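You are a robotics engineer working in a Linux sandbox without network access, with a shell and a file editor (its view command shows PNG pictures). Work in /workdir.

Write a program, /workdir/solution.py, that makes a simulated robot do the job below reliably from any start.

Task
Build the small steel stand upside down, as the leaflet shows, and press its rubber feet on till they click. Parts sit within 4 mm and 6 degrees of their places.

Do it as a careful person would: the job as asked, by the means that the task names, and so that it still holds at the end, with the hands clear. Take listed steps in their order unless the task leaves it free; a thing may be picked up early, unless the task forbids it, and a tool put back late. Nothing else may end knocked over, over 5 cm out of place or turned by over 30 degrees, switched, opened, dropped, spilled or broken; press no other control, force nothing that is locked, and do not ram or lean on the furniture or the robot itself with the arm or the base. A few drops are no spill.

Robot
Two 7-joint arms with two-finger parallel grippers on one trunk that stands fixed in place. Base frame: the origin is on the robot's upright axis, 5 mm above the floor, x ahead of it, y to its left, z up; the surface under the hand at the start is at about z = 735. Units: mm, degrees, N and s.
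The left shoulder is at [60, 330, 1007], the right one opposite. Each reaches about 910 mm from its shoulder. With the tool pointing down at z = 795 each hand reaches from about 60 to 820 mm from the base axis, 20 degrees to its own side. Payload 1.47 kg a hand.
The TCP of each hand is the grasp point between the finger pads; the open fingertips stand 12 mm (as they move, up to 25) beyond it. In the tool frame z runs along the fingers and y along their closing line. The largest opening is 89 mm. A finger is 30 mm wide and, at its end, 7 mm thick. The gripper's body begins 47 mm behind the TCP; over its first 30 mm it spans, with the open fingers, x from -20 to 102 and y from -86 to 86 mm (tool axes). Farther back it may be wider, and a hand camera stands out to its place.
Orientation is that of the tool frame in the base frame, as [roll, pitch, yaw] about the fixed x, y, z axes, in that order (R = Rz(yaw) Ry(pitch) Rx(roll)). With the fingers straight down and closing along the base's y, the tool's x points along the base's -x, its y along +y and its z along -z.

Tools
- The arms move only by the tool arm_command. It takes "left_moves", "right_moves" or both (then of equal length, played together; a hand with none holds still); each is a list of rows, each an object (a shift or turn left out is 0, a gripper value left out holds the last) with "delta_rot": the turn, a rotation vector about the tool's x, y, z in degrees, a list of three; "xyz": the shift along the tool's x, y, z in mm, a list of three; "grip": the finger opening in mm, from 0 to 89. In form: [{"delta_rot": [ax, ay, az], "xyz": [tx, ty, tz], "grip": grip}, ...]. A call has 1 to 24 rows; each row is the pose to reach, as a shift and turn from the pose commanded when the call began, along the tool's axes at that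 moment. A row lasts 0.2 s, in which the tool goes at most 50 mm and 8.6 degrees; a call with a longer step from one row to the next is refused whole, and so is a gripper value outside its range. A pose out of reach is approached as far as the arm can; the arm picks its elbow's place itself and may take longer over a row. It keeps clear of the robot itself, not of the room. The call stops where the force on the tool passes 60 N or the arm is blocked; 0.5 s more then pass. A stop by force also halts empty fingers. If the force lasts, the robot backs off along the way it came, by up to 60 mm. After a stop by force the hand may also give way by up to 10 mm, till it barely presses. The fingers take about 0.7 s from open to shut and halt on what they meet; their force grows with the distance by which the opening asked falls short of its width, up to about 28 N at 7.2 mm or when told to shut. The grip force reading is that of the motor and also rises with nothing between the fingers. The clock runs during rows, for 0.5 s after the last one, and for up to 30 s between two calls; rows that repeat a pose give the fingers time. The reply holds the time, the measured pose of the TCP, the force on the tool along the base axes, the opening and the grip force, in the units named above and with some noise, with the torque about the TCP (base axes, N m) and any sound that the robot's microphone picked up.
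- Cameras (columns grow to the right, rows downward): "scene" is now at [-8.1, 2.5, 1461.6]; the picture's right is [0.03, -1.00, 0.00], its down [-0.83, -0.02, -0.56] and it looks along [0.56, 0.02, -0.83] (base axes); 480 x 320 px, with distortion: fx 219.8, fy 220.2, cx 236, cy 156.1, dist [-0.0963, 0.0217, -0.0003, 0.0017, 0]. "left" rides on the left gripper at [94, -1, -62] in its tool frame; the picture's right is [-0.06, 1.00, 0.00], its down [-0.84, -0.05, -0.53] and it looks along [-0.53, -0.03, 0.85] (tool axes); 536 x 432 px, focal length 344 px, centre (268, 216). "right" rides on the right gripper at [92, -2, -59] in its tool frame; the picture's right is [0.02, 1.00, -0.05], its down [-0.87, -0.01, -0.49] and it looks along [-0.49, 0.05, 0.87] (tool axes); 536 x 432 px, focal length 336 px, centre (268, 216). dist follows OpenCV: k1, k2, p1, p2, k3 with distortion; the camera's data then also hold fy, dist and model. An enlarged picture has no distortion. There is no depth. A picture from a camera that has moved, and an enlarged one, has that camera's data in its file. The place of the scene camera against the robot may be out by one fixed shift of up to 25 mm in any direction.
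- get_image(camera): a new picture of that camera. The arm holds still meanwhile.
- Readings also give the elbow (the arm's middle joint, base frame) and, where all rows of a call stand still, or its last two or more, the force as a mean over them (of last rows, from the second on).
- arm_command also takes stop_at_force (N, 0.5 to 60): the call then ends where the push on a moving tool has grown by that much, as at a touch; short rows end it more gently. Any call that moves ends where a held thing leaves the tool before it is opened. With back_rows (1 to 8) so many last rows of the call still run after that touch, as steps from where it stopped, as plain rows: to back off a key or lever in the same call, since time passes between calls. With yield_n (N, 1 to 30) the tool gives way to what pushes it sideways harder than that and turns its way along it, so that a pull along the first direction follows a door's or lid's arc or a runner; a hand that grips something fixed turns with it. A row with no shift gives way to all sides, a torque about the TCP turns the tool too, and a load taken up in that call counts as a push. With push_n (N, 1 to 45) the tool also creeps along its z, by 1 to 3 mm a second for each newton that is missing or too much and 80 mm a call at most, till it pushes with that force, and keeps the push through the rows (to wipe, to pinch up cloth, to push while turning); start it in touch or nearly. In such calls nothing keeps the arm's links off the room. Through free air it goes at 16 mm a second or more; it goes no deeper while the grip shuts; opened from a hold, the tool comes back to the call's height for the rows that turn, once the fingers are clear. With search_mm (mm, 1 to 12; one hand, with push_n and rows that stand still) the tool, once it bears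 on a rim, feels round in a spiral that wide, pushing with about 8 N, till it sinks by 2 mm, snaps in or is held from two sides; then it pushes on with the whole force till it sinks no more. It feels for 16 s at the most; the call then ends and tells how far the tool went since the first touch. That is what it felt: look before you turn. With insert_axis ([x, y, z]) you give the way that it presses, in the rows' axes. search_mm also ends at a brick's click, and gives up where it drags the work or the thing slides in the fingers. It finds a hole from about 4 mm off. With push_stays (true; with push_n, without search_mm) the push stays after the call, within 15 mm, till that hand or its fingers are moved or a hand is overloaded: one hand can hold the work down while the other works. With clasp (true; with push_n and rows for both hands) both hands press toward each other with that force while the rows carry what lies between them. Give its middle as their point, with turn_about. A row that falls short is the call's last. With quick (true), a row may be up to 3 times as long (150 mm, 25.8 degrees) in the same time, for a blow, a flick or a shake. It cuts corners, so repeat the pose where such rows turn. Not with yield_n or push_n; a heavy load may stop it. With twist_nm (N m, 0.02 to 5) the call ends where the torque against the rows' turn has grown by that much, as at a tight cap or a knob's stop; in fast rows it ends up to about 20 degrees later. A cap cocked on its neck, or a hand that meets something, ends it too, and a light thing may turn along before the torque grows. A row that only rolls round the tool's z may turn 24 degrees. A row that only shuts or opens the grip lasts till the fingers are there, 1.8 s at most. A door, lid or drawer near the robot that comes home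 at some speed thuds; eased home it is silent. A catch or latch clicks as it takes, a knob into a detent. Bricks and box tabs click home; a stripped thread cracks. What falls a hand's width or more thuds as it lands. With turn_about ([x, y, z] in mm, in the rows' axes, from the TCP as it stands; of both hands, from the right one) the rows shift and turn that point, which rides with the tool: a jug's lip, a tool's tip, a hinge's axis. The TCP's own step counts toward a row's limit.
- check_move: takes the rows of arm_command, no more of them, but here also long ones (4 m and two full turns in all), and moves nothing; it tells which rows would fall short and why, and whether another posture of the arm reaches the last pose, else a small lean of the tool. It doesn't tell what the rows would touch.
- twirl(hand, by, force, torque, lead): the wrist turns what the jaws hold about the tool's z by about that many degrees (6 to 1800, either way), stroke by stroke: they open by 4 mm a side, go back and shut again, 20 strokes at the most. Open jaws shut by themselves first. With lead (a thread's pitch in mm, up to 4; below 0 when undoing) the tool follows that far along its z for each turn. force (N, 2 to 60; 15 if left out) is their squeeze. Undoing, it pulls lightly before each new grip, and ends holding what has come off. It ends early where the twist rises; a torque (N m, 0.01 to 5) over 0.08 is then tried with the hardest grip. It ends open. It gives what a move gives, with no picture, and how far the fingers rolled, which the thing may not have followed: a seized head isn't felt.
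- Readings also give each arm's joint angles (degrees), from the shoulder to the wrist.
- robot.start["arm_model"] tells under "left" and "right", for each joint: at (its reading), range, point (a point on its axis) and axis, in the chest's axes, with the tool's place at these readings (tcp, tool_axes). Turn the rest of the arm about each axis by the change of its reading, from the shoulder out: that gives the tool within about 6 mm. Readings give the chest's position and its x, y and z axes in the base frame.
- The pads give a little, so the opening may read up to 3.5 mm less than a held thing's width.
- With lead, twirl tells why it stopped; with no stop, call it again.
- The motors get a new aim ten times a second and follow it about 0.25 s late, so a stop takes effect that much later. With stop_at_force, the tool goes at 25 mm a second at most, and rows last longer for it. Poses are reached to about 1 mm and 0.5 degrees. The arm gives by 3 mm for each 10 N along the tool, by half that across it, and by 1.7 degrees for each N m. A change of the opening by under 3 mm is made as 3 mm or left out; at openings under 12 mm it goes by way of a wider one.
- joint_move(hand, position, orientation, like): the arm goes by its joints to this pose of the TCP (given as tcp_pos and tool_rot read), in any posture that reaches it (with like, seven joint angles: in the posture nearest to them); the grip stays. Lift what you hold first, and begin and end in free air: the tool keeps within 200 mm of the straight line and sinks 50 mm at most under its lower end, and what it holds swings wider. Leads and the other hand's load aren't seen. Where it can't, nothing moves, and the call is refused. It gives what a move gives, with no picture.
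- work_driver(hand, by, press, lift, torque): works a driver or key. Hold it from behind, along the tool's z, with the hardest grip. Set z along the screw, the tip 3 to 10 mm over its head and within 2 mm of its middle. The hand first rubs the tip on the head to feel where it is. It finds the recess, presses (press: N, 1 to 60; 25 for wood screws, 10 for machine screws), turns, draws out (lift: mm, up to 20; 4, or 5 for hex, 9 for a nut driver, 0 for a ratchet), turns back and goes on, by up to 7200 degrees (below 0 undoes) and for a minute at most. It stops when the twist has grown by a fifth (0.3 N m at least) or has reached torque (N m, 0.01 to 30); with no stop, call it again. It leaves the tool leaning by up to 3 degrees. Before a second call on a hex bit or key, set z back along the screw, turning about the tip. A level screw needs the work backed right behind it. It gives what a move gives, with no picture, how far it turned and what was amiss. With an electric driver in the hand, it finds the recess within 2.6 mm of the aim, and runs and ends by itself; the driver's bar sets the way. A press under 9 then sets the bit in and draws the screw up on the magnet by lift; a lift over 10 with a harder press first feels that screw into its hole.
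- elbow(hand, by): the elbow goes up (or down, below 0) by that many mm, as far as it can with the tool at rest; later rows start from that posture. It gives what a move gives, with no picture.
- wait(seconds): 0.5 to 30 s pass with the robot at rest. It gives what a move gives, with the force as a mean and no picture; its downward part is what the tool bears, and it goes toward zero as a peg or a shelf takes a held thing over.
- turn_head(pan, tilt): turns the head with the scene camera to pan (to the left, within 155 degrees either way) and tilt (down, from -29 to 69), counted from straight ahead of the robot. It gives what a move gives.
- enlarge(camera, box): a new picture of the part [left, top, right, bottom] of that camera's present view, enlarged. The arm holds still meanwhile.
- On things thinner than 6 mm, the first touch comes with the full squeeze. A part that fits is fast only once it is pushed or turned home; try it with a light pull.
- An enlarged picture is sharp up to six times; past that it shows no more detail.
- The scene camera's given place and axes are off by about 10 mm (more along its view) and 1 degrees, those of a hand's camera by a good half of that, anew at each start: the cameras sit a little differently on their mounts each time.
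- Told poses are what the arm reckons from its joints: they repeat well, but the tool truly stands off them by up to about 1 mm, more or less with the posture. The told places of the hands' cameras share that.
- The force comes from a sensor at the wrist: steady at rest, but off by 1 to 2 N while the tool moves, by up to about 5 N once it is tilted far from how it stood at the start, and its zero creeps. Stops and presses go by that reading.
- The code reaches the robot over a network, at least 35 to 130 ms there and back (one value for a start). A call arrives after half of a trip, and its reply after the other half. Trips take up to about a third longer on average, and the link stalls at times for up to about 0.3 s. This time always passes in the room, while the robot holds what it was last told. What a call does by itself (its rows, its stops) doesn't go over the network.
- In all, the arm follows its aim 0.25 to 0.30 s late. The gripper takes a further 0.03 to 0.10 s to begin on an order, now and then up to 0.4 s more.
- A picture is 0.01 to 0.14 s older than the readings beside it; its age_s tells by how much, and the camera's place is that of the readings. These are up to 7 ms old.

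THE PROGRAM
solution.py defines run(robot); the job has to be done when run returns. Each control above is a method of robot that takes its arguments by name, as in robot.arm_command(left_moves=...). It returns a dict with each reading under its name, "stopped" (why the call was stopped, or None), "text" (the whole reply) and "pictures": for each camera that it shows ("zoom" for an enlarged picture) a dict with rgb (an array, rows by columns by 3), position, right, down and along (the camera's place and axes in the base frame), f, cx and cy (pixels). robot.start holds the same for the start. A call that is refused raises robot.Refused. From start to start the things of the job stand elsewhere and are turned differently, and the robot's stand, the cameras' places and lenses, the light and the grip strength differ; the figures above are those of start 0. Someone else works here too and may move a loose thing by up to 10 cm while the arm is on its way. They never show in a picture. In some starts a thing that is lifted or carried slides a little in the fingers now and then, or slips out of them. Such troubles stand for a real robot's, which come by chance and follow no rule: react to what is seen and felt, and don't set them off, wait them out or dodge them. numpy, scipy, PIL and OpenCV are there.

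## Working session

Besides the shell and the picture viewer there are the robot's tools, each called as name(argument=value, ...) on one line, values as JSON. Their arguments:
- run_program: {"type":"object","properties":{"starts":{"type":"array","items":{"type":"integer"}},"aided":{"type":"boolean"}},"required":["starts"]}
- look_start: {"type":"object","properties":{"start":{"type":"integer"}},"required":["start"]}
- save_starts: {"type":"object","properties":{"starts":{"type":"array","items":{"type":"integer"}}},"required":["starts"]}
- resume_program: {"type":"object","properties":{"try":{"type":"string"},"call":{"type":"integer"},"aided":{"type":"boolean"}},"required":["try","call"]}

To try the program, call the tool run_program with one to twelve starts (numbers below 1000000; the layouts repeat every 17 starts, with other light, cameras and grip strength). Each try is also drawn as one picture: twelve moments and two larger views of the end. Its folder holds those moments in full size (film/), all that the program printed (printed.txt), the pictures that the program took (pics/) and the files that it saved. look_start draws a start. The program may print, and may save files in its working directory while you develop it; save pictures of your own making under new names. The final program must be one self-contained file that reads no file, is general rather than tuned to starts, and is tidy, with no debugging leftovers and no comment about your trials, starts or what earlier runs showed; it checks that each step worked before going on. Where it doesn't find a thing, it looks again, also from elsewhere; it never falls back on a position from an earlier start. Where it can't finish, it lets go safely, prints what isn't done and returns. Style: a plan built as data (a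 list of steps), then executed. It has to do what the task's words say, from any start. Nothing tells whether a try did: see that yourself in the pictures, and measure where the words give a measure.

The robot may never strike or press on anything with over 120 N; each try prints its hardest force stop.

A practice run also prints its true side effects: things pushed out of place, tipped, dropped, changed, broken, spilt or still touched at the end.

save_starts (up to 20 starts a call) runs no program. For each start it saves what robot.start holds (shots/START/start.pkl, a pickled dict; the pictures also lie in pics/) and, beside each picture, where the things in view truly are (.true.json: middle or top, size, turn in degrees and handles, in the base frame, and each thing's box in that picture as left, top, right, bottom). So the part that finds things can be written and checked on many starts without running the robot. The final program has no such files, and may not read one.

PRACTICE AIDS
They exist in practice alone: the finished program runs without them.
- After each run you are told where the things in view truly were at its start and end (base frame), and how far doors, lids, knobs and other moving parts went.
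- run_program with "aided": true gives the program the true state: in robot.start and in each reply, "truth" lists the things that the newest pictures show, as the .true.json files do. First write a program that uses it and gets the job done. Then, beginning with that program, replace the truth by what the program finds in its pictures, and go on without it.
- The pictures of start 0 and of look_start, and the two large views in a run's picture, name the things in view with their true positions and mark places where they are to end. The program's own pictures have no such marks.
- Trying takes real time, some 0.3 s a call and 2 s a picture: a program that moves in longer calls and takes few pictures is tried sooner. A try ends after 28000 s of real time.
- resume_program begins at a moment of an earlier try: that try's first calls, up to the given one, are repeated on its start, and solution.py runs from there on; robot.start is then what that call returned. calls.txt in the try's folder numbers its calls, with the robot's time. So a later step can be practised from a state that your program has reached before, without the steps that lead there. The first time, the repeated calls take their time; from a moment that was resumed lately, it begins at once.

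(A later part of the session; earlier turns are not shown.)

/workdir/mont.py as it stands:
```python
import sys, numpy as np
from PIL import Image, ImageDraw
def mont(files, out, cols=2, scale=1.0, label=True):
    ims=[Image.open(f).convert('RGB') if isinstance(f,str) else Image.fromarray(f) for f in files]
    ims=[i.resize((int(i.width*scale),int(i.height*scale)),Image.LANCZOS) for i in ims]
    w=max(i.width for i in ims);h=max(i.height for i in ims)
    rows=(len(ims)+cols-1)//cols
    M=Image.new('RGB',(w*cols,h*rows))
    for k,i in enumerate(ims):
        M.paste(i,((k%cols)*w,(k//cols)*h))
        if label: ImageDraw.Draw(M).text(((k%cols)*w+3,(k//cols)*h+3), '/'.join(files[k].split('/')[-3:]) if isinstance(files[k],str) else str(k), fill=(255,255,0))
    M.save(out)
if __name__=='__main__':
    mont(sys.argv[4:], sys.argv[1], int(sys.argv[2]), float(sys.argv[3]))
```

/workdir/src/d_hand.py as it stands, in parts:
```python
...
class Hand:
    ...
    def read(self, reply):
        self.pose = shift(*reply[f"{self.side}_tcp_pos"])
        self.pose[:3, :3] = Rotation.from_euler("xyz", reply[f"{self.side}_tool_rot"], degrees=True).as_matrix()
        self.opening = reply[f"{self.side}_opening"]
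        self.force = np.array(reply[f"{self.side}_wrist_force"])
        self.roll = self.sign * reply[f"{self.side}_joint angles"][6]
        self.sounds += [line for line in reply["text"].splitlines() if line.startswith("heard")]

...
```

View /workdir/pics/m1.png

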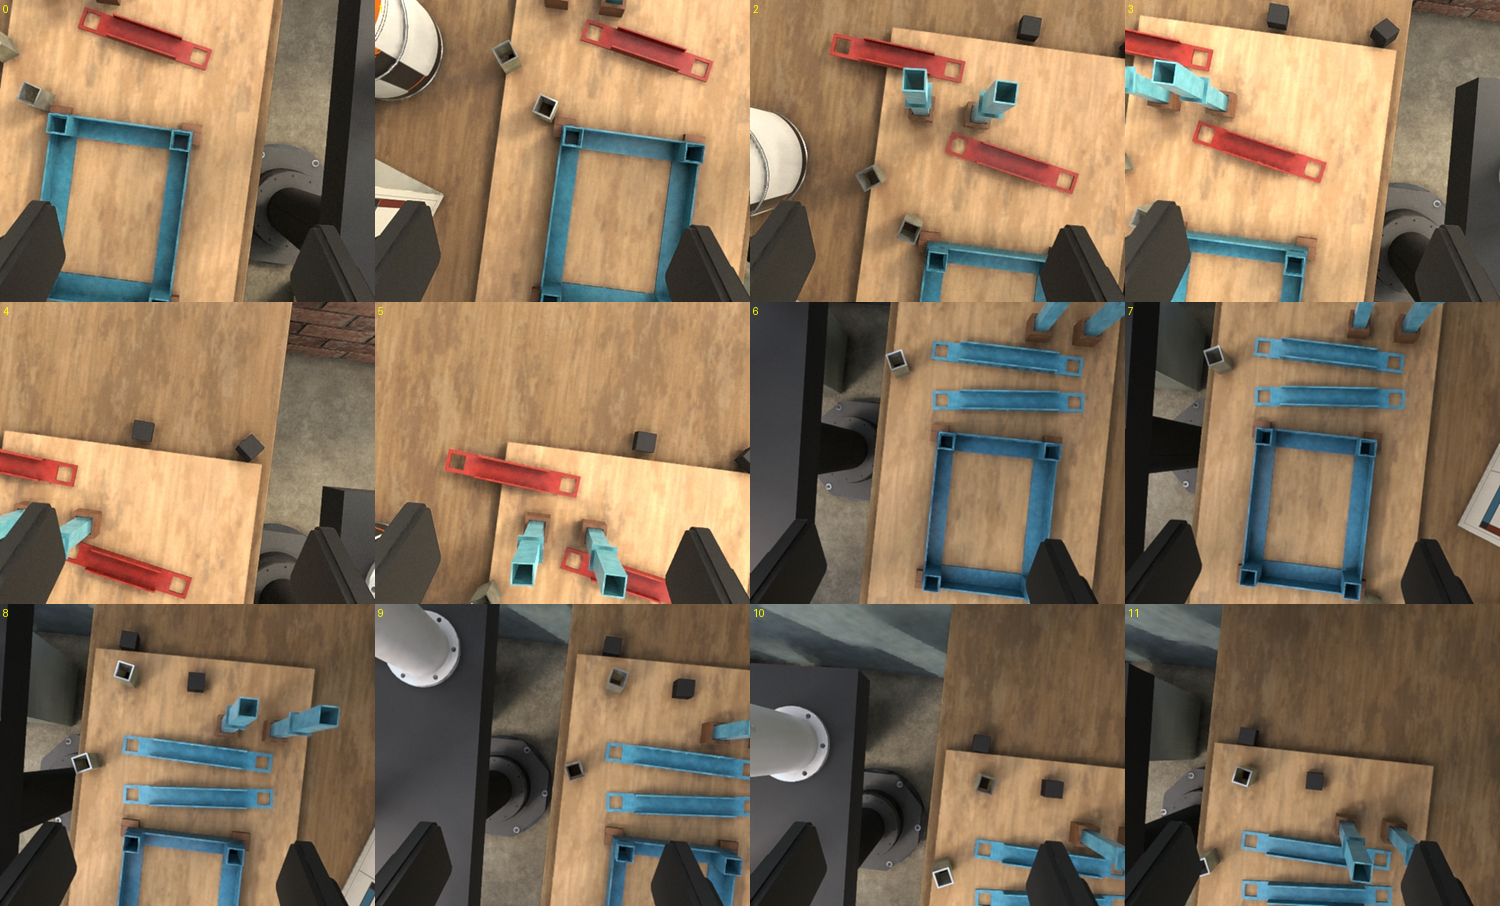

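```bash
cd /workdir && ls -la . src dev runs && cat src/a_geometry.py
```

```text
.:
total 68
drwxr-xr-x  8 agent agent  4096 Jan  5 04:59 .
drwxr-xr-x 22 root  root   4096 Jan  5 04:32 ..
drwxr-xr-x  2 agent agent  4096 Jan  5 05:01 dev
-rw-r--r--  1 agent agent   785 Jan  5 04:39 mont.py
drwxr-xr-x  2 agent agent  4096 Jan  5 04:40 pics
drwxr-xr-x 19 agent agent  4096 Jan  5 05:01 runs
drwxr-xr-x 27 agent agent  4096 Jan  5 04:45 shots
-rw-r--r--  1 agent agent 25829 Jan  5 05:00 solution.py
drwxr-xr-x  2 agent agent  4096 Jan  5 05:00 src
drwxr-xr-x  3 agent agent  4096 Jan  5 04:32 start0

dev:
total 88
drwxr-xr-x 2 agent agent 4096 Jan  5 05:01 .
drwxr-xr-x 8 agent agent 4096 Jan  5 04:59 ..
-rw-r--r-- 1 agent agent 3728 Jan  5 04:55 base0.py
-rw-r--r-- 1 agent agent  304 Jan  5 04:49 cal0.npy
-rw-r--r-- 1 agent agent  168 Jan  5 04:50 cal0.txt
-rw-r--r-- 1 agent agent  256 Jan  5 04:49 cal0b.npy
-rw-r--r-- 1 agent agent 1437 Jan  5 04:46 e1.py
-rw-r--r-- 1 agent agent 1685 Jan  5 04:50 e2.py
-rw-r--r-- 1 agent agent 1175 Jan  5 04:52 e2a.py
-rw-r--r-- 1 agent agent 1697 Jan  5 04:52 e3.py
-rw-r--r-- 1 agent agent 1185 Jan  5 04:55 e4.py
-rw-r--r-- 1 agent agent 1478 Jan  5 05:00 e5.py
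-rw-r--r-- 1 agent agent 5590 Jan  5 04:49 geo.py
-rw-r--r-- 1 agent agent 1829 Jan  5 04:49 geo2.py
-rw-r--r-- 1 agent agent 4313 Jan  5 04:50 geo_core.txt
-rw-r--r-- 1 agent agent 1123 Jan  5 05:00 hook.py
-rw-r--r-- 1 agent agent 1095 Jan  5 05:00 lib.py
-rw-r--r-- 1 agent agent  276 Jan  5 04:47 show.py
-rw-r--r-- 1 agent agent  997 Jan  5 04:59 t1.py
-rw-r--r-- 1 agent agent  529 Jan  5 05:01 t2.py

runs:
total 76
drwxr-xr-x 19 agent agent 4096 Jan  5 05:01 .
drwxr-xr-x  8 agent agent 4096 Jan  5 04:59 ..
drwxr-xr-x  4 agent agent 4096 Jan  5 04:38 002_start0
drwxr-xr-x  4 agent agent 4096 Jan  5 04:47 004_start0
drwxr-xr-x  4 agent agent 4096 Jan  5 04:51 005_start0
drwxr-xr-x  4 agent agent 4096 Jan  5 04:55 006_start0
drwxr-xr-x  4 agent agent 4096 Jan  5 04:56 007_start1
drwxr-xr-x  4 agent agent 4096 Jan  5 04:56 007_start10
drwxr-xr-x  4 agent agent 4096 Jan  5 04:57 007_start11
drwxr-xr-x  4 agent agent 4096 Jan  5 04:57 007_start12
drwxr-xr-x  4 agent agent 4096 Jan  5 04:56 007_start2
drwxr-xr-x  4 agent agent 4096 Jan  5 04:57 007_start3
drwxr-xr-x  4 agent agent 4096 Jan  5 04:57 007_start4
drwxr-xr-x  4 agent agent 4096 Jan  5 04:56 007_start5
drwxr-xr-x  4 agent agent 4096 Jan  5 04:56 007_start6
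drwxr-xr-x  4 agent agent 4096 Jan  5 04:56 007_start7
drwxr-xr-x  4 agent agent 4096 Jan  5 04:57 007_start8
drwxr-xr-x  4 agent agent 4096 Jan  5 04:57 007_start9
drwxr-xr-x  4 agent agent 4096 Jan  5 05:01 008_start9

src:
total 36
drwxr-xr-x 2 agent agent 4096 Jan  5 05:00 .
drwxr-xr-x 8 agent agent 4096 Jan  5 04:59 ..
-rw-r--r-- 1 agent agent 7230 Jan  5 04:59 a_geometry.py
-rw-r--r-- 1 agent agent 8459 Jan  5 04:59 b_view.py
-rw-r--r-- 1 agent agent 7525 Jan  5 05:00 d_hand.py
"""Builds the small steel stand upside down and presses its rubber feet on.

Every part is a known set of boxes. Its pose is found by laying the edges of those boxes on
the edges in the hand cameras' pictures, and every grasp is checked against the same boxes.
Poses are 4 x 4 matrices in the base frame; units are mm, degrees and N.
"""
import itertools

import cv2
import numpy as np
from scipy.spatial.transform import Rotation

inv = np.linalg.inv
norm = np.linalg.norm
UP = np.array([0.0, 0.0, 1.0])
SIGNS = (-1, 1)


# ---------------------------------------------------------------------------- geometry

def unit(v):
    return v / np.maximum(norm(v, axis=-1, keepdims=True), 1e-9)


def shift(x=0.0, y=0.0, z=0.0):
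    pose = np.eye(4)
    pose[:3, 3] = x, y, z
    return pose


def turn(x=0.0, y=0.0, z=0.0):
    """The pose that turns by a rotation vector."""
    return nudge(np.array([0.0, 0.0, 0.0, x, y, z]))


def nudge(six):
    """Poses from rows of three shifts and a rotation vector."""
    poses = np.tile(np.eye(4), six.shape[:-1] + (1, 1))
    poses[..., :3, :3] = Rotation.from_rotvec(six[..., 3:6], degrees=True).as_matrix()
    poses[..., :3, 3] = six[..., :3]
    return poses


def turn_of(pose):
    return Rotation.from_matrix(pose[:3, :3]).as_rotvec(degrees=True)


def placed(pose, point):
    """The same orientation at another point."""
    return shift(*(point - pose[:3, 3])) @ pose


def apply(pose, points):
    return np.asarray(points, float) @ pose[:3, :3].T + pose[:3, 3]


def heading(v):
    return np.degrees(np.arctan2(v[1], v[0]))


def angle(a, b):
    return np.degrees(np.arccos(np.clip(unit(a) @ unit(b), -1, 1)))


def tool_down(yaw, lean=0.0):
    """Fingers down with the camera toward yaw; a lean above 0 lifts the camera's side."""
    return turn(z=yaw) @ turn(y=-lean) @ turn(x=180)


def box(x0, x1, y0, y1, z0, z1):
    return [[min(x0, x1), min(y0, y1), z0], [max(x0, x1), max(y0, y1), z1]]


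def block(half_x, half_y, z0, z1, x=0.0, y=0.0):
    return box(x - half_x, x + half_x, y - half_y, y + half_y, z0, z1)


def ring(outer, inner, z0, z1, x=0.0, y=0.0):
    """Four walls; outer and inner are half widths, as one number or as an x, y pair."""
    (ox, oy), (ix, iy) = np.broadcast_to(outer, 2), np.broadcast_to(inner, 2)
    return ([box(x + s * ix, x + s * ox, y - oy, y + oy, z0, z1) for s in SIGNS]
            + [box(x - ix, x + ix, y + s * iy, y + s * oy, z0, z1) for s in SIGNS])


def corners(boxes):
    ends = np.array(list(itertools.product((0, 1), repeat=3)))
    return np.where(ends, boxes[:, None, 1], boxes[:, None, 0])


def screened(boxes, points, eye):
    """Which points the boxes hide from the eye."""
    ray = (eye - points + 1e-9)[:, None]
    a, b = ((boxes[:, end] - points[:, None]) / ray for end in (0, 1))
    enter = np.maximum(np.minimum(a, b).max(-1), 0)
    leave = np.minimum(np.maximum(a, b).min(-1), 1)
    return (leave > enter + 1e-4).any(1)


class Solids:
    """Boxes at their poses, for finding how much room there is between two such sets."""

    def __init__(self, bodies):
        self.middle = np.vstack([apply(pose, boxes.mean(1)) for boxes, pose in bodies])
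        self.half = np.vstack([(boxes[:, 1] - boxes[:, 0]) / 2 for boxes, _ in bodies])
        self.axes = np.vstack([[pose[:3, :3].T] * len(boxes) for boxes, pose in bodies])

    def gaps(self, other, pose=np.eye(4), enough=25.0):
        """For each of these boxes, moved by pose: its least gap to the other set."""
        middle, axes = apply(pose, self.middle), self.axes @ pose[:3, :3].T
        apart = other.middle - middle[:, None]
        span = (abs(axes) * self.half[..., None]).sum(1)[:, None]
        span = span + (abs(other.axes) * other.half[..., None]).sum(1)
        i, j = np.nonzero((abs(apart) - span).max(-1) < enough)
        a, b = axes[i], other.axes[j]
        across = np.cross(a[:, :, None], b[:, None]).reshape(-1, 9, 3)
        lines = np.concatenate([a, b, unit(across + 1e-6)], 1).transpose(0, 2, 1)
        gap = (abs(apart[i, j][:, None] @ lines) - self.half[i][:, None] @ abs(a @ lines)
               - other.half[j][:, None] @ abs(b @ lines))
        gaps = np.full(len(middle), enough)
        np.minimum.at(gaps, i, gap.max(-1)[:, 0])
        return gaps


class Shape:
    """A rigid body made of boxes, with points along its outer edges."""

    SIGHT_LINES = unit(np.array([v for v in itertools.product((-3, -1.4, -0.4, 0.4, 1.4, 3), repeat=3)
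                                 if max(map(abs, v)) == 3]))

    def __init__(self, boxes, spacing):
        self.boxes = np.array(boxes, float)
        self.hull = np.array([[self.boxes[:, 0].min(0), self.boxes[:, 1].max(0)]])
        self.middle = self.hull[0].mean(0)
        self.size = self.hull[0, 1] - self.hull[0, 0]
        self.radius = norm(self.size) / 2
        points, ways = [], []
        for (low, high), axis in itertools.product(self.boxes, range(3)):
            way, u, v = np.roll(np.eye(3), -axis, 0)
            count = max(1, round((high - low)[axis] / spacing))
            line = np.outer((np.arange(count) + 0.5) / count, way)
            for corner in (0, u, v, u + v):
                edge = low + (line + corner) * (high - low)
                filled = sum(self.holds(edge + 0.02 * (s * u + t * v)) for s in SIGNS for t in SIGNS)
                points += list(edge[filled == 1])
                ways += [way] * int((filled == 1).sum())
        self.points, self.ways = np.array(points), np.array(ways)
        shown = np.array([~screened(self.boxes, self.points, self.middle + 1000 * line)
                          for line in self.SIGHT_LINES])
        often = np.flatnonzero(shown.mean(0) > 0.25)
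        self.few = often[np.linspace(0, len(often) - 1, 72).astype(int)]
        self.few_shown = shown[:, self.few]

    def holds(self, points):
        within = (points[:, None] > self.boxes[:, 0]) & (points[:, None] < self.boxes[:, 1])
        return within.all(-1).any(-1).astype(int)


# ---------------------------------------------------------------------------- the kit
# Sizes at scale 1; the kit's own scale is measured on the frame. A part's origin is the middle
# of its underside as it sits in the upside-down stand.

SPAN = np.array([112.0, 82.0])
CORNERS = [SPAN * (sx, sy) for sy in (1, -1) for sx in SIGNS]
SOCKET_TOP, LEG_TOP = 39.8, 173.0
BOARD = block(430, 190, -12, 0)
HOLDERS = [block(17, 17, 0, 25, s * 315, y) for s in SIGNS for y in (52, 132)]
CHOCKS = [block(20, 20, 0, 9, *(corner + 11 * np.sign(corner))) for corner in CORNERS]


def rail_boxes(reach):
    boxes = [block(reach - 16, 16, 0, 3)]
    for s in SIGNS:
        boxes += ring(16, 10.87, 0, 3, x=s * reach)
        boxes.append(box(30 - reach, reach - 30, s * 13.6, s * 16, 3, 13.8))
    return boxes


KIT = {
    "frame": (ring(SPAN + 15.55, SPAN + 13.0, 0, 24.8) + ring(SPAN + 13.0, SPAN - 13.5, 0, 2.9)
              + [wall for c in CORNERS for wall in ring(13.05, 11.75, 2.9, SOCKET_TOP, *c)]),
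    "leg": ring(10, 8.6, 0, 170) + ring(14, 10, 105, 108),
    "long rail": rail_boxes(SPAN[0]),
    "short rail": rail_boxes(SPAN[1]),
    "sleeve": ring(13.05, 11.45, 0, 41),
    "foot": ring(14, 11.4, 0, 15) + [block(14, 14, 15, 19.7)],
}
```

```bash
cd /workdir && cat src/b_view.py src/d_hand.py
```

```text
# ---------------------------------------------------------------------------- pictures

def camera_pose(picture):
    pose = shift(*picture["position"])
    axes = np.array([picture["right"], picture["down"], picture["along"]]).T
    pose[:3, :3] = Rotation.from_matrix(axes).as_matrix()
    return pose


def sample(image, pixels):
    pixels = pixels.astype(np.float32)
    return cv2.remap(image, pixels[..., 0], pixels[..., 1], cv2.INTER_LINEAR,
                     borderMode=cv2.BORDER_REPLICATE)


class View:
    """One picture from a hand camera, with the camera's pose and the fingers that are in it."""

    DIRECTIONS = 8

    def __init__(self, picture, correction, fingers):
        self.rgb = np.asarray(picture["rgb"])
        self.size = np.array(self.rgb.shape[1::-1])
        self.focal = picture["f"]
        self.centre = np.array([picture["cx"], picture["cy"]]) - 0.5
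        self.told = camera_pose(picture)
        self.pose = self.told @ correction
        self.fingers = fingers
        self.tone = cv2.GaussianBlur(16 * np.sqrt(self.rgb.astype(np.float32) + 4), (0, 0), 0.8)
        self.ridges = {}

    def project(self, points, pose=None):
        local = apply(inv(self.pose if pose is None else pose), points)
        return self.focal * local[..., :2] / np.maximum(local[..., 2:], 1) + self.centre

    def covers(self, pixels, border=3):
        return ((pixels > border) & (pixels < self.size - 1 - border)).all(-1)

    def pixel_size(self, point):
        return max(apply(inv(self.pose), point)[2], 30) / self.focal

    def on_plane(self, pixels, z):
        """Where the rays through these pixels meet the level z."""
        flat = (np.asarray(pixels) - self.centre) / self.focal
        rays = flat @ self.pose[:3, :2].T + self.pose[:3, 2]
        return self.pose[:3, 3] + rays * (z - self.pose[2, 3]) / np.minimum(rays[..., 2:], -0.05)

    def silhouette(self, bodies, grow=0):
        mask = np.zeros(self.rgb.shape[:2], np.uint8)
        for boxes, pose in bodies:
            for pixels in self.project(apply(pose, corners(boxes))):
                outline = cv2.convexHull(np.clip(pixels, -2e4, 2e4).round().astype(np.int32))
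                cv2.fillConvexPoly(mask, outline, 1)
        return cv2.dilate(mask, np.ones((2 * grow + 1,) * 2, np.uint8)) > 0

    def sees(self, points, bodies):
        """Which points are in the picture and hidden neither by the bodies nor by the fingers."""
        seen = self.covers(self.project(points))
        for boxes, pose in [*bodies, self.fingers]:
            local = inv(pose)
            seen[seen] = ~screened(boxes, apply(local, points[seen]), apply(local, self.pose[:3, 3]))
        return seen

    def blue(self):
        return self.tone[..., 2] > 1.1 * self.tone[..., 0]

    def edges_near(self, points, ways, reach):
        """Looks across model edges, up to reach mm, for the edges in the picture.

        Gives the pixels found, the normals that were followed, and where there was an edge.
        """
        pixels = self.project(points)
        along = unit(self.project(points + 0.1 * ways) - pixels)
        normals = along[:, ::-1] * (1, -1)
        reach = max(1.5, reach / self.pixel_size(points.mean(0)))
        steps = np.arange(-int(reach) - 2, int(reach) + 3)
        line = pixels[:, None] + steps[:, None] * normals[:, None]
        strips = [sample(self.tone, line + aside * along[:, None]) for aside in (-2, 0, 2)]
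        profile = sum(strips) / 3
        slope = norm(profile[:, 2:] - profile[:, :-2], axis=-1) / 2
        askew = norm(strips[2] - strips[0], axis=-1)[:, 2:-2] / 4
        before, here, after, steps = slope[:, :-2], slope[:, 1:-1], slope[:, 2:], steps[2:-2]
        peak = (here >= before) & (here > after) & (here > 3.0) & (here > 2 * askew)
        merit = peak * np.minimum(here, 15) * np.exp(-1.5 * (steps / reach) ** 2)
        best = np.arange(len(points)), merit.argmax(1)
        bend = np.minimum(before[best] - 2 * here[best] + after[best], -1e-6)
        offset = steps[best[1]] + 0.5 * (before[best] - after[best]) / bend
        return pixels + offset[:, None] * normals, normals, peak[best]


def fit_edges(shape, views, model, leeway, reaches, bodies=()):
    """Finds the numbers for which a shape's edges lie on those in the views.

    model(numbers) gives the shape's pose and the cameras' poses; leeway is how far each number
    is expected to be from 0. Gives the numbers and the share of edge points that found an edge.
    """
    leeway = np.asarray(leeway, float)
    free = np.eye(len(leeway))
    x, support = np.zeros(len(leeway)), 0.0
    for stage, reach in enumerate(reaches):
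        pose, cameras = model(x * leeway)
        points, ways = apply(pose, shape.points), shape.ways @ pose[:3, :3].T
        for view, camera in zip(views, cameras):
            view.pose = camera
        if stage % 3 == 0:
            shown = [np.flatnonzero(view.sees(points, [(shape.boxes, pose), *bodies])) for view in views]
        matches = []
        for k, (view, seen) in enumerate(zip(views, shown)):
            if len(seen):
                pixels, normals, found = view.edges_near(points[seen], ways[seen], reach)
                slack = max(0.4, 0.25 * reach / view.pixel_size(points[seen].mean(0)))
                matches.append((k, shape.points[seen[found]], pixels[found], normals[found] / slack))
        if sum(len(match[1]) for match in matches) < 12:
            return x * leeway, 0.0

        def misfit(x):
            pose, cameras = model(x * leeway)
            return np.concatenate([((views[k].project(apply(pose, own), cameras[k]) - pixels) * normals).sum(1)
                                   for k, own, pixels, normals in matches])

        errors = misfit(x)
        slopes = np.array([(misfit(x + 1e-4 * step) - errors) / 1e-4 for step in free])
        for _ in range(5):
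            weighted = slopes / (1 + errors ** 2) / 4
            step = -np.linalg.solve(weighted @ slopes.T + free, weighted @ errors + x)
            x, errors = x + step, errors + step @ slopes
        support = (abs(errors) < 2.5).sum() / sum(map(len, shown))
    return x * leeway, support


def narrowing(reach):
    return [r for r in (10, 7, 5, 3.5, 2.5, 1.8, 1.2, 0.8, 0.5, 0.3) if r <= reach]


def refine(shape, pose, views, leeway, reach, bodies=()):
    """The pose near the given one that fits the views best, and its support.

    leeway: three shifts and three turns, in the shape's axes and about its middle.
    """
    def moved(six):
        return pose @ shift(*shape.middle) @ nudge(six) @ shift(*-shape.middle)

    cameras = [view.pose for view in views]
    six, support = fit_edges(shape, views, lambda x: (moved(x), cameras), leeway, narrowing(reach), bodies)
    return moved(six), support


def spot_frame(view, level):
    """Finds the frame as a blue rectangle; gives its rough pose and scale, or None."""
    cell = 3.0
    steps = cell * np.arange(-130, 131)
    grid = np.stack([*np.meshgrid(steps, steps, indexing="ij"), np.zeros((len(steps),) * 2)], -1)
    ground = grid + view.on_plane(view.centre, level + 10)
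    pixels = view.project(ground)
    blue = sample(view.blue().astype(np.float32), pixels) * view.covers(pixels)
    best, found = 0.55, None
    for yaw, scale in itertools.product(range(-180, 0, 3), (0.86, 0.91, 0.96, 1.01, 1.06)):
        outside = (abs(apply(turn(z=-yaw), grid[70:-70, 70:-70])[..., :2]) / scale - SPAN).max(-1)
        band, beside = abs(outside) < 14, (abs(outside) > 18) & (abs(outside) < 30)
        merit = cv2.filter2D(blue, -1, band / band.sum() - beside / beside.sum(),
                             borderType=cv2.BORDER_CONSTANT)
        if merit.max() > best:
            x, y, _ = ground[np.unravel_index(merit.argmax(), merit.shape)]
            best, found = merit.max(), (shift(x, y, level) @ turn(z=yaw), scale)
    return found


def calibrate(shape, pose, scale, views, scale_leeway):
    """Fits the frame's pose and scale and the error of the camera's mount to views from all round."""
    def model(x):
        size = np.diag([scale + x[12]] * 3 + [1])
        return pose @ nudge(x[:6]) @ size, [view.told @ nudge(x[6:12]) for view in views]

    leeway = [10, 10, 15, 0.05, 0.05, 3, 5, 5, 5, 0.6, 0.6, 0.6, scale_leeway]
    x, support = fit_edges(shape, views, model, leeway, [14, 14, 10, 7, 5, 3.5, 2.5] + narrowing(3.5))
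    return pose @ nudge(x[:6]), scale + x[12], nudge(x[6:12]), support


# ---------------------------------------------------------------------------- the hands

WIDE = 89.0


class Trouble(Exception):
    """A step did not go as it should."""


def fingertip(opening):
    """How far the fingertips stand beyond the TCP: they swing on links 55 mm long."""
    return np.sqrt(55.0 ** 2 - (opening / 2 - 9) ** 2) - 30


def hand_boxes(opening):
    """The hand in the tool's axes; the first two boxes are the fingertips."""
    half, tip = opening / 2, fingertip(opening)
    return np.array([box(-15, 15, s * half, s * (half + 7), tip - 20, tip) for s in SIGNS]
                    + [box(-15, 15, s * half, s * (half + 13), tip - 42, tip - 20) for s in SIGNS]
                    + [box(-15, 15, s * half, s * (half + 36), -47, tip - 42) for s in SIGNS]
                    + [block(20, half + 45, -77, -47), block(40, 68, -150, -77),
                       box(70, 115, -22, 22, -95, -47), box(40, 110, -12, 12, -120, -85),
                       block(50, 50, -300, -150)])


def swing(pose):
    """The turn that takes straight down to the tool's z, and the yaw that is left after it."""
    tilt = unit(np.cross(-UP, pose[:3, 2])) * angle(-UP, pose[:3, 2])
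    return tilt, heading((turn(*-tilt) @ pose)[:, 0])


class Hand:
    """One arm with its gripper and camera. Every move starts from the measured pose."""

    def __init__(self, robot, side):
        self.robot, self.side = robot, side
        self.sign = 1 if side == "left" else -1
        self.sounds = []
        self.read(robot.start)
        joints = np.array(robot.start["arm_model"][side]["point"])
        self.shoulder = robot.start["chest position"] + joints[1]
        self.upper_arm, self.forearm = norm(joints[3] - joints[1]), norm(joints[4] - joints[3])
        self.correction = np.eye(4)
        self.lens = View(robot.start["pictures"][side], self.correction, None)
        self.told_mount = inv(self.pose) @ self.lens.told

    @property
    def mount(self):
        return self.told_mount @ self.correction

    def read(self, reply):
        self.pose = shift(*reply[f"{self.side}_tcp_pos"])
        self.pose[:3, :3] = Rotation.from_euler("xyz", reply[f"{self.side}_tool_rot"], degrees=True).as_matrix()
        self.opening = reply[f"{self.side}_opening"]
        self.force = np.array(reply[f"{self.side}_wrist_force"])
        self.roll = self.sign * reply[f"{self.side}_joint angles"][6]
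        self.sounds += [line for line in reply["text"].splitlines() if line.startswith("heard")]

    def command(self, rows, **options):
        reply = self.robot.arm_command(**{f"{self.side}_moves": rows}, **options)
        self.read(reply)
        return reply["stopped"]

    def posture(self, pose):
        """With the elbow up: the wrist's place, its bend and the roll of the last joint."""
        z = pose[:3, 2]
        offset = unit((pose[:3, 3] - self.shoulder) * (1, 1, 0))
        for _ in range(3):
            wrist = pose[:3, 3] - 247 * z - 76 * offset
            out = wrist - self.shoulder
            cosine = (out @ out + self.forearm ** 2 - self.upper_arm ** 2) / (2 * norm(out) * self.forearm)
            slope = np.arcsin(out[2] / norm(out)) - np.arccos(np.clip(cosine, -1, 1)) - np.radians(12.7)
            forearm = unit(out * (1, 1, 0)) * np.cos(slope) + UP * np.sin(slope)
            offset = unit(forearm - (forearm @ z) * z)
        return wrist, angle(forearm, z), heading(offset @ pose[:3, :2])

    def strain(self, pose):
        """How awkward a pose is for the arm: about 0 if easy, infinite if out of its range."""
        wrist, bend, roll = self.posture(pose)
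        reach = norm(wrist - self.shoulder)
        shares = np.clip([(reach - 540) / 95, (260 - reach) / 90, (40 - bend) / 24, (bend - 115) / 35,
                          (abs(roll) - 70) / 90, (self.sign * wrist[1] - 520) / 160], 0, None)
        return shares @ shares if shares.max() < 1 else np.inf

    def yaw_change(self, target):
        """The turn to the target, the way round that the last joint allows."""
        yaws = []
        for pose, roll in (self.pose, self.roll), (target, self.posture(target)[2]):
            near = heading(pose[:3, 3] - self.shoulder) + roll
            yaws.append(near + (swing(pose)[1] - near + 180) % 360 - 180)
        return yaws[1] - yaws[0]

    def move(self, target, stride=42.0, rest=0, **options):
        """Goes straight to the target; gives the reason if it was stopped on the way."""
        (tilt, yaw), start = swing(self.pose), self.pose[:3, 3]
        way, tilting, yawing = target[:3, 3] - start, swing(target)[0] - tilt, self.yaw_change(target)
        count = int(max(norm(way) / stride, (norm(tilting) + abs(yawing)) / 7.5)) + 1
        path = [shift(*(start + u * way)) @ turn(*(tilt + u * tilting)) @ tool_down(yaw + u * yawing)
                for u in np.arange(1, count + 1) / count] + [target] * rest
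        for first in range(0, len(path), 24):
            steps = [inv(self.pose) @ pose for pose in path[first:first + 24]]
            if norm(steps[0][:3, 3]) > 49 or norm(turn_of(steps[0])) > 8.4:
                return self.move(target, stride, rest, **options)
            stopped = self.command([{"xyz": step[:3, 3].tolist(), "delta_rot": turn_of(step).tolist()}
                                    for step in steps], **options)
            if stopped:
                return stopped
        return None

    def go(self, target, stride=42.0, rest=0):
        """A move through free air that has to arrive."""
        for _ in range(3):
            stopped = self.move(target, stride, rest)
            if stopped:
                raise Trouble(f"the {self.side} arm {stopped}")
            if norm(self.pose[:3, 3] - target[:3, 3]) < 5 and norm(turn_of(inv(self.pose) @ target)) < 2:
                return
        raise Trouble(f"the {self.side} arm fell short of its aim")

    def grip(self, opening):
        self.command([{"grip": float(opening)}])

    def look(self, points=None):
        """A picture: the whole view, or the part round the given points enlarged."""
        if points is None:
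            picture = self.robot.get_image(camera=self.side)["pictures"][self.side]
        else:
            size = self.lens.size
            pixels = np.clip(self.lens.project(points, self.pose @ self.mount).reshape(-1, 2), 0, size)
            half = size / 2 * np.clip((np.ptp(pixels, axis=0) / size).max(), 1 / 6, 0.98)
            middle = np.clip((pixels.min(0) + pixels.max(0)) / 2, half, size - half)
            part = [int(round(edge)) for edge in (*(middle - half), *(middle + half))]
            picture = self.robot.enlarge(camera=self.side, box=part)["pictures"]["zoom"]
        fingers = hand_boxes(self.opening + 1.5)[:6] + [[-1, 0, 0], [1, 0, 1]]
        return View(picture, self.correction, (fingers, self.pose))

    def aim_camera(self, point, distance, choices):
        """Points the camera at a point, with the easiest of the (yaw, lean, cost) choices."""
        def cost(option):
            return option[1] + self.strain(option[0]) + abs(self.yaw_change(option[0])) / 400

        options = []
        for yaw, lean, extra in choices:
            ahead = tool_down(yaw, lean) @ self.mount @ shift(z=distance)
            options.append((shift(*(point - ahead[:3, 3])) @ tool_down(yaw, lean), extra))
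        best = min(options, key=cost)
        if not np.isfinite(cost(best)):
            raise Trouble(f"the {self.side} camera cannot be brought to look there")
        self.go(best[0], rest=1)
```

```bash
cd /workdir && cat dev/hook.py dev/lib.py dev/e5.py dev/t2.py
```

```text
# ---- dev hooks
import pickle, time, traceback
np.set_printoptions(precision=2, suppress=True, linewidth=200)
LOG=[]; TAG=['']; TRACE=open('trace.txt','w')
def trace(*a): print(*a,file=TRACE,flush=True)
_vinit=View.__init__
def _v(self,picture,correction,fingers):
    _vinit(self,picture,correction,fingers); self.n=len(LOG)
    LOG.append(dict(picture=picture,correction=correction,fingers=fingers,tag=TAG[0])); trace('  pic',self.n,'f',picture['f'])
View.__init__=_v
_read=Hand.read
def _r(self,reply):
    _read(self,reply); w,b,r=self.posture(self.pose); self.last=reply
    trace(f"  {self.side[0]} t={reply['t']}",self.pose[:3,3],'tilt',swing(self.pose)[0][:2].round(1),'yaw',round(swing(self.pose)[1],1),'q',np.round(reply[self.side+'_joint angles']).astype(int),f'est b{b:.0f} r{r*self.sign:.0f} d{norm(w-self.shoulder):.0f}','F',self.force,'o',self.opening,[l for l in reply['text'].splitlines() if not l.startswith(('left','right','chest','head','t:'))] or '')
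Hand.read=_r
def save_log(**kw):
    for e in LOG: e['picture']=dict(e['picture'],rgb=None)
    pickle.dump(dict(log=LOG,**kw),open('log.pkl','wb'))
import sys,glob,json,pickle,time
sys.path.insert(0,'/workdir')
from mont import mont
from PIL import Image
for _f in sorted(glob.glob('/workdir/src/[a-y]_*.py')): exec(compile(open(_f).read(),_f,'exec'))
np.set_printoptions(precision=2,suppress=True,linewidth=170)
def loadpic(stem):
    p=json.load(open(stem+'.json'));p['rgb']=np.array(Image.open(stem+'.png').convert('RGB'));return p
def overlay(view,items,im=None):
    im=view.rgb.copy() if im is None else im
    for shape,pose in items:
        P=apply(pose,shape.points);P=P[view.sees(P,[(shape.boxes,pose)])]
        for u in view.project(P): cv2.circle(im,tuple((u*16).round().astype(int)),10,(255,255,0),-1,cv2.LINE_AA,4)
    return im
def loadrun(d):
    D=pickle.load(open(d+'/log.pkl','rb'));files=sorted(f for f in glob.glob(d+'/pics/*.png') if '/000_' not in f)
    files=sorted(files,key=lambda f:int(f.split('/')[-1].split('_')[0]))
    for e,f in zip(D['log'][2:],files): e['file']=f
    return D
def view(e):
    return View(dict(e['picture'],rgb=np.array(Image.open(e['file']).convert('RGB'))),e['correction'],e['fingers'])
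def run(robot):
  try:
    R=Hand(robot,'right');L=Hand(robot,'left');sh=Shape(KIT['frame'],4)
    park=lambda H:shift(380,420*H.sign,1100)@tool_down(0)
    L.go(park(L));allround=lambda lean:[(y,lean,0) for y in range(0,360,15)]
    TAG[0]='over';R.aim_camera(np.array([500,-50,750.]),470,allround(30));F,s=spot_frame(R.look(),750)
    for H in(R,L):
        fr=F[:3,3]+[0,0,15];az=heading(fr-H.shoulder);V=[];TAG[0]='cal'
        for dy,lean,d in [(125,0,320),(60,30,450),(0,15,270),(-65,-10,330),(-130,15,400)]:
            H.aim_camera(fr,d,[(az-H.sign*dy*k,lean+e,abs(e)/15+3*(1-k)) for k in(1,.85,.7) for e in range(-10,31,5)])
            V.append(H.look(apply(F,corners(sh.hull)*s*1.12)))
        F,s,H.correction,sup=calibrate(sh,F,s,V,.04);trace('CAL',H.side,F[:3,3],heading(F[:,0]),s,H.correction[:3,3],turn_of(H.correction),sup)
        TAG[0]='survey'
        for k,y in enumerate((80,240,400)):
            for x in ((100,-80) if k%2 else (-80,100)):
                H.aim_camera(apply(F,[-H.sign*y,x,0]),400,allround(30));H.look()
        H.go(park(H))
    if HANDPICS:
        TAG[0]='hand'
        P=np.array([450,-80,1000.]);R.go(shift(*P)@tool_down(0))
        L.go(shift(430,130,1130)@tool_down(90,-50))
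        for yaw,g in [(0,89),(90,89),(90,45),(90,26),(-90,0)]:
            R.go(shift(*P)@tool_down(yaw),rest=1);R.grip(g);L.look();LOG[-1]['other']=(R.pose,R.opening)
  except Exception: print(traceback.format_exc()[-300:])
  finally: save_log(F=F,s=s)
from lib import *
D=loadrun('../runs/008_start9');ims=[]
for e in D['log']:
    if e['tag']=='hand':
        v=view(e);im=cv2.resize(v.rgb,None,fx=1.4,fy=1.4);T,o=e['other']
        for c in v.project(apply(T,corners(hand_boxes(o)))):
            for i,j in itertools.combinations(range(8),2):
                if bin(i^j).count('1')==1: cv2.line(im,tuple((c[i]*1.4).astype(int)),tuple((c[j]*1.4).astype(int)),(255,255,0),1)
        ims.append(np.ascontiguousarray(im[::-1,::-1][:,110:-110]))
mont(ims,'/workdir/pics/m1.png',3,1)
```

```bash
cd /workdir && python3 - <<'E'
s=open('src/d_hand.py').read()
s=s.replace("""        self.read(robot.start)
        joints =""","""        joints =""").replace("""        self.correction = np.eye(4)
        self.lens""","""        self.read(robot.start)
        self.correction = np.eye(4)
        self.lens""")
open('src/d_hand.py','w').write(s)
E
(cat src/[a-y]_*.py dev/hook.py dev/e5.py; echo "HANDPICS=True") > solution.py
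```

```text
(no output)
```

run_program(starts=[9])

```text
start 9: the program ran to its end; ended at 60 s after 35 calls; force stops 0; side effects: none; picture: runs/009_start9/film.png
truly, at the start (base frame, mm): stand leg middle [667.0, 253.0, 839.0], turned 86.0 degrees; square sleeve middle [602.0, 409.0, 768.0], turned -74.0 degrees; stand leg middle [629.0, -338.0, 839.0], turned 86.0 degrees; square sleeve middle [719.0, -395.0, 779.0], turned 130.0 degrees; stand leg middle [704.0, -342.0, 839.0], turned 86.0 degrees; square sleeve middle [611.0, -420.0, 779.0], turned 137.0 degrees; stand leg middle [742.0, 248.0, 839.0], turned 86.0 degrees; square sleeve middle [723.0, 330.0, 779.0], turned -92.0 degrees; long rail middle [612.0, 134.0, 766.0], turned 176.0 degrees; long rail middle [627.0, 198.0, 766.0], turned -179.0 degrees; short rail middle [473.0, -483.0, 762.0], turned -89.0 degrees; short rail middle [735.0, -73.0, 766.0], turned -88.0 degrees; rubber foot middle [579.0, 290.0, 769.0], turned -161.0 degrees; rubber foot middle [422.0, -52.0, 769.0], turned 36.0 degrees; rubber foot middle [414.0, -238.0, 769.0], turned -128.0 degrees; rubber foot middle [674.0, 327.0, 769.0], turned 138.0 degrees
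truly, at the end (base frame, mm): stand leg middle [667.0, 253.0, 839.0], turned 86.0 degrees; square sleeve middle [602.0, 409.0, 768.0], turned -74.0 degrees; stand leg middle [629.0, -338.0, 839.0], turned 86.0 degrees; square sleeve middle [719.0, -395.0, 779.0], turned 130.0 degrees; stand leg middle [704.0, -342.0, 839.0], turned 86.0 degrees; square sleeve middle [611.0, -420.0, 779.0], turned 137.0 degrees; stand leg middle [742.0, 248.0, 839.0], turned 86.0 degrees; square sleeve middle [723.0, 330.0, 779.0], turned -92.0 degrees; long rail middle [612.0, 134.0, 766.0], turned 176.0 degrees; long rail middle [627.0, 198.0, 766.0], turned -179.0 degrees; short rail middle [473.0, -483.0, 762.0], turned -89.0 degrees; short rail middle [735.0, -73.0, 766.0], turned -88.0 degrees; rubber foot middle [579.0, 290.0, 769.0], turned -161.0 degrees; rubber foot middle [422.0, -52.0, 769.0], turned 36.0 degrees; rubber foot middle [414.0, -238.0, 769.0], turned -128.0 degrees; rubber foot middle [674.0, 327.0, 769.0], turned 138.0 degrees
  ~~~~~~~~~~~~^^^^^^^^^^^^^^^^^^^^^^^^^^^^^^^^^^^^^^^^^^^^^^^^^^^^^^^^^^^^^^^^^^^^^^^^^^^^^^^^^^^^^^^^^^^^^^
  File "solution.py", line 514, in aim_camera
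    raise Trouble(f"the {self.side} camera cannot be brought to look there")
<run_path>.Trouble: the left camera cannot be brought to look there
```

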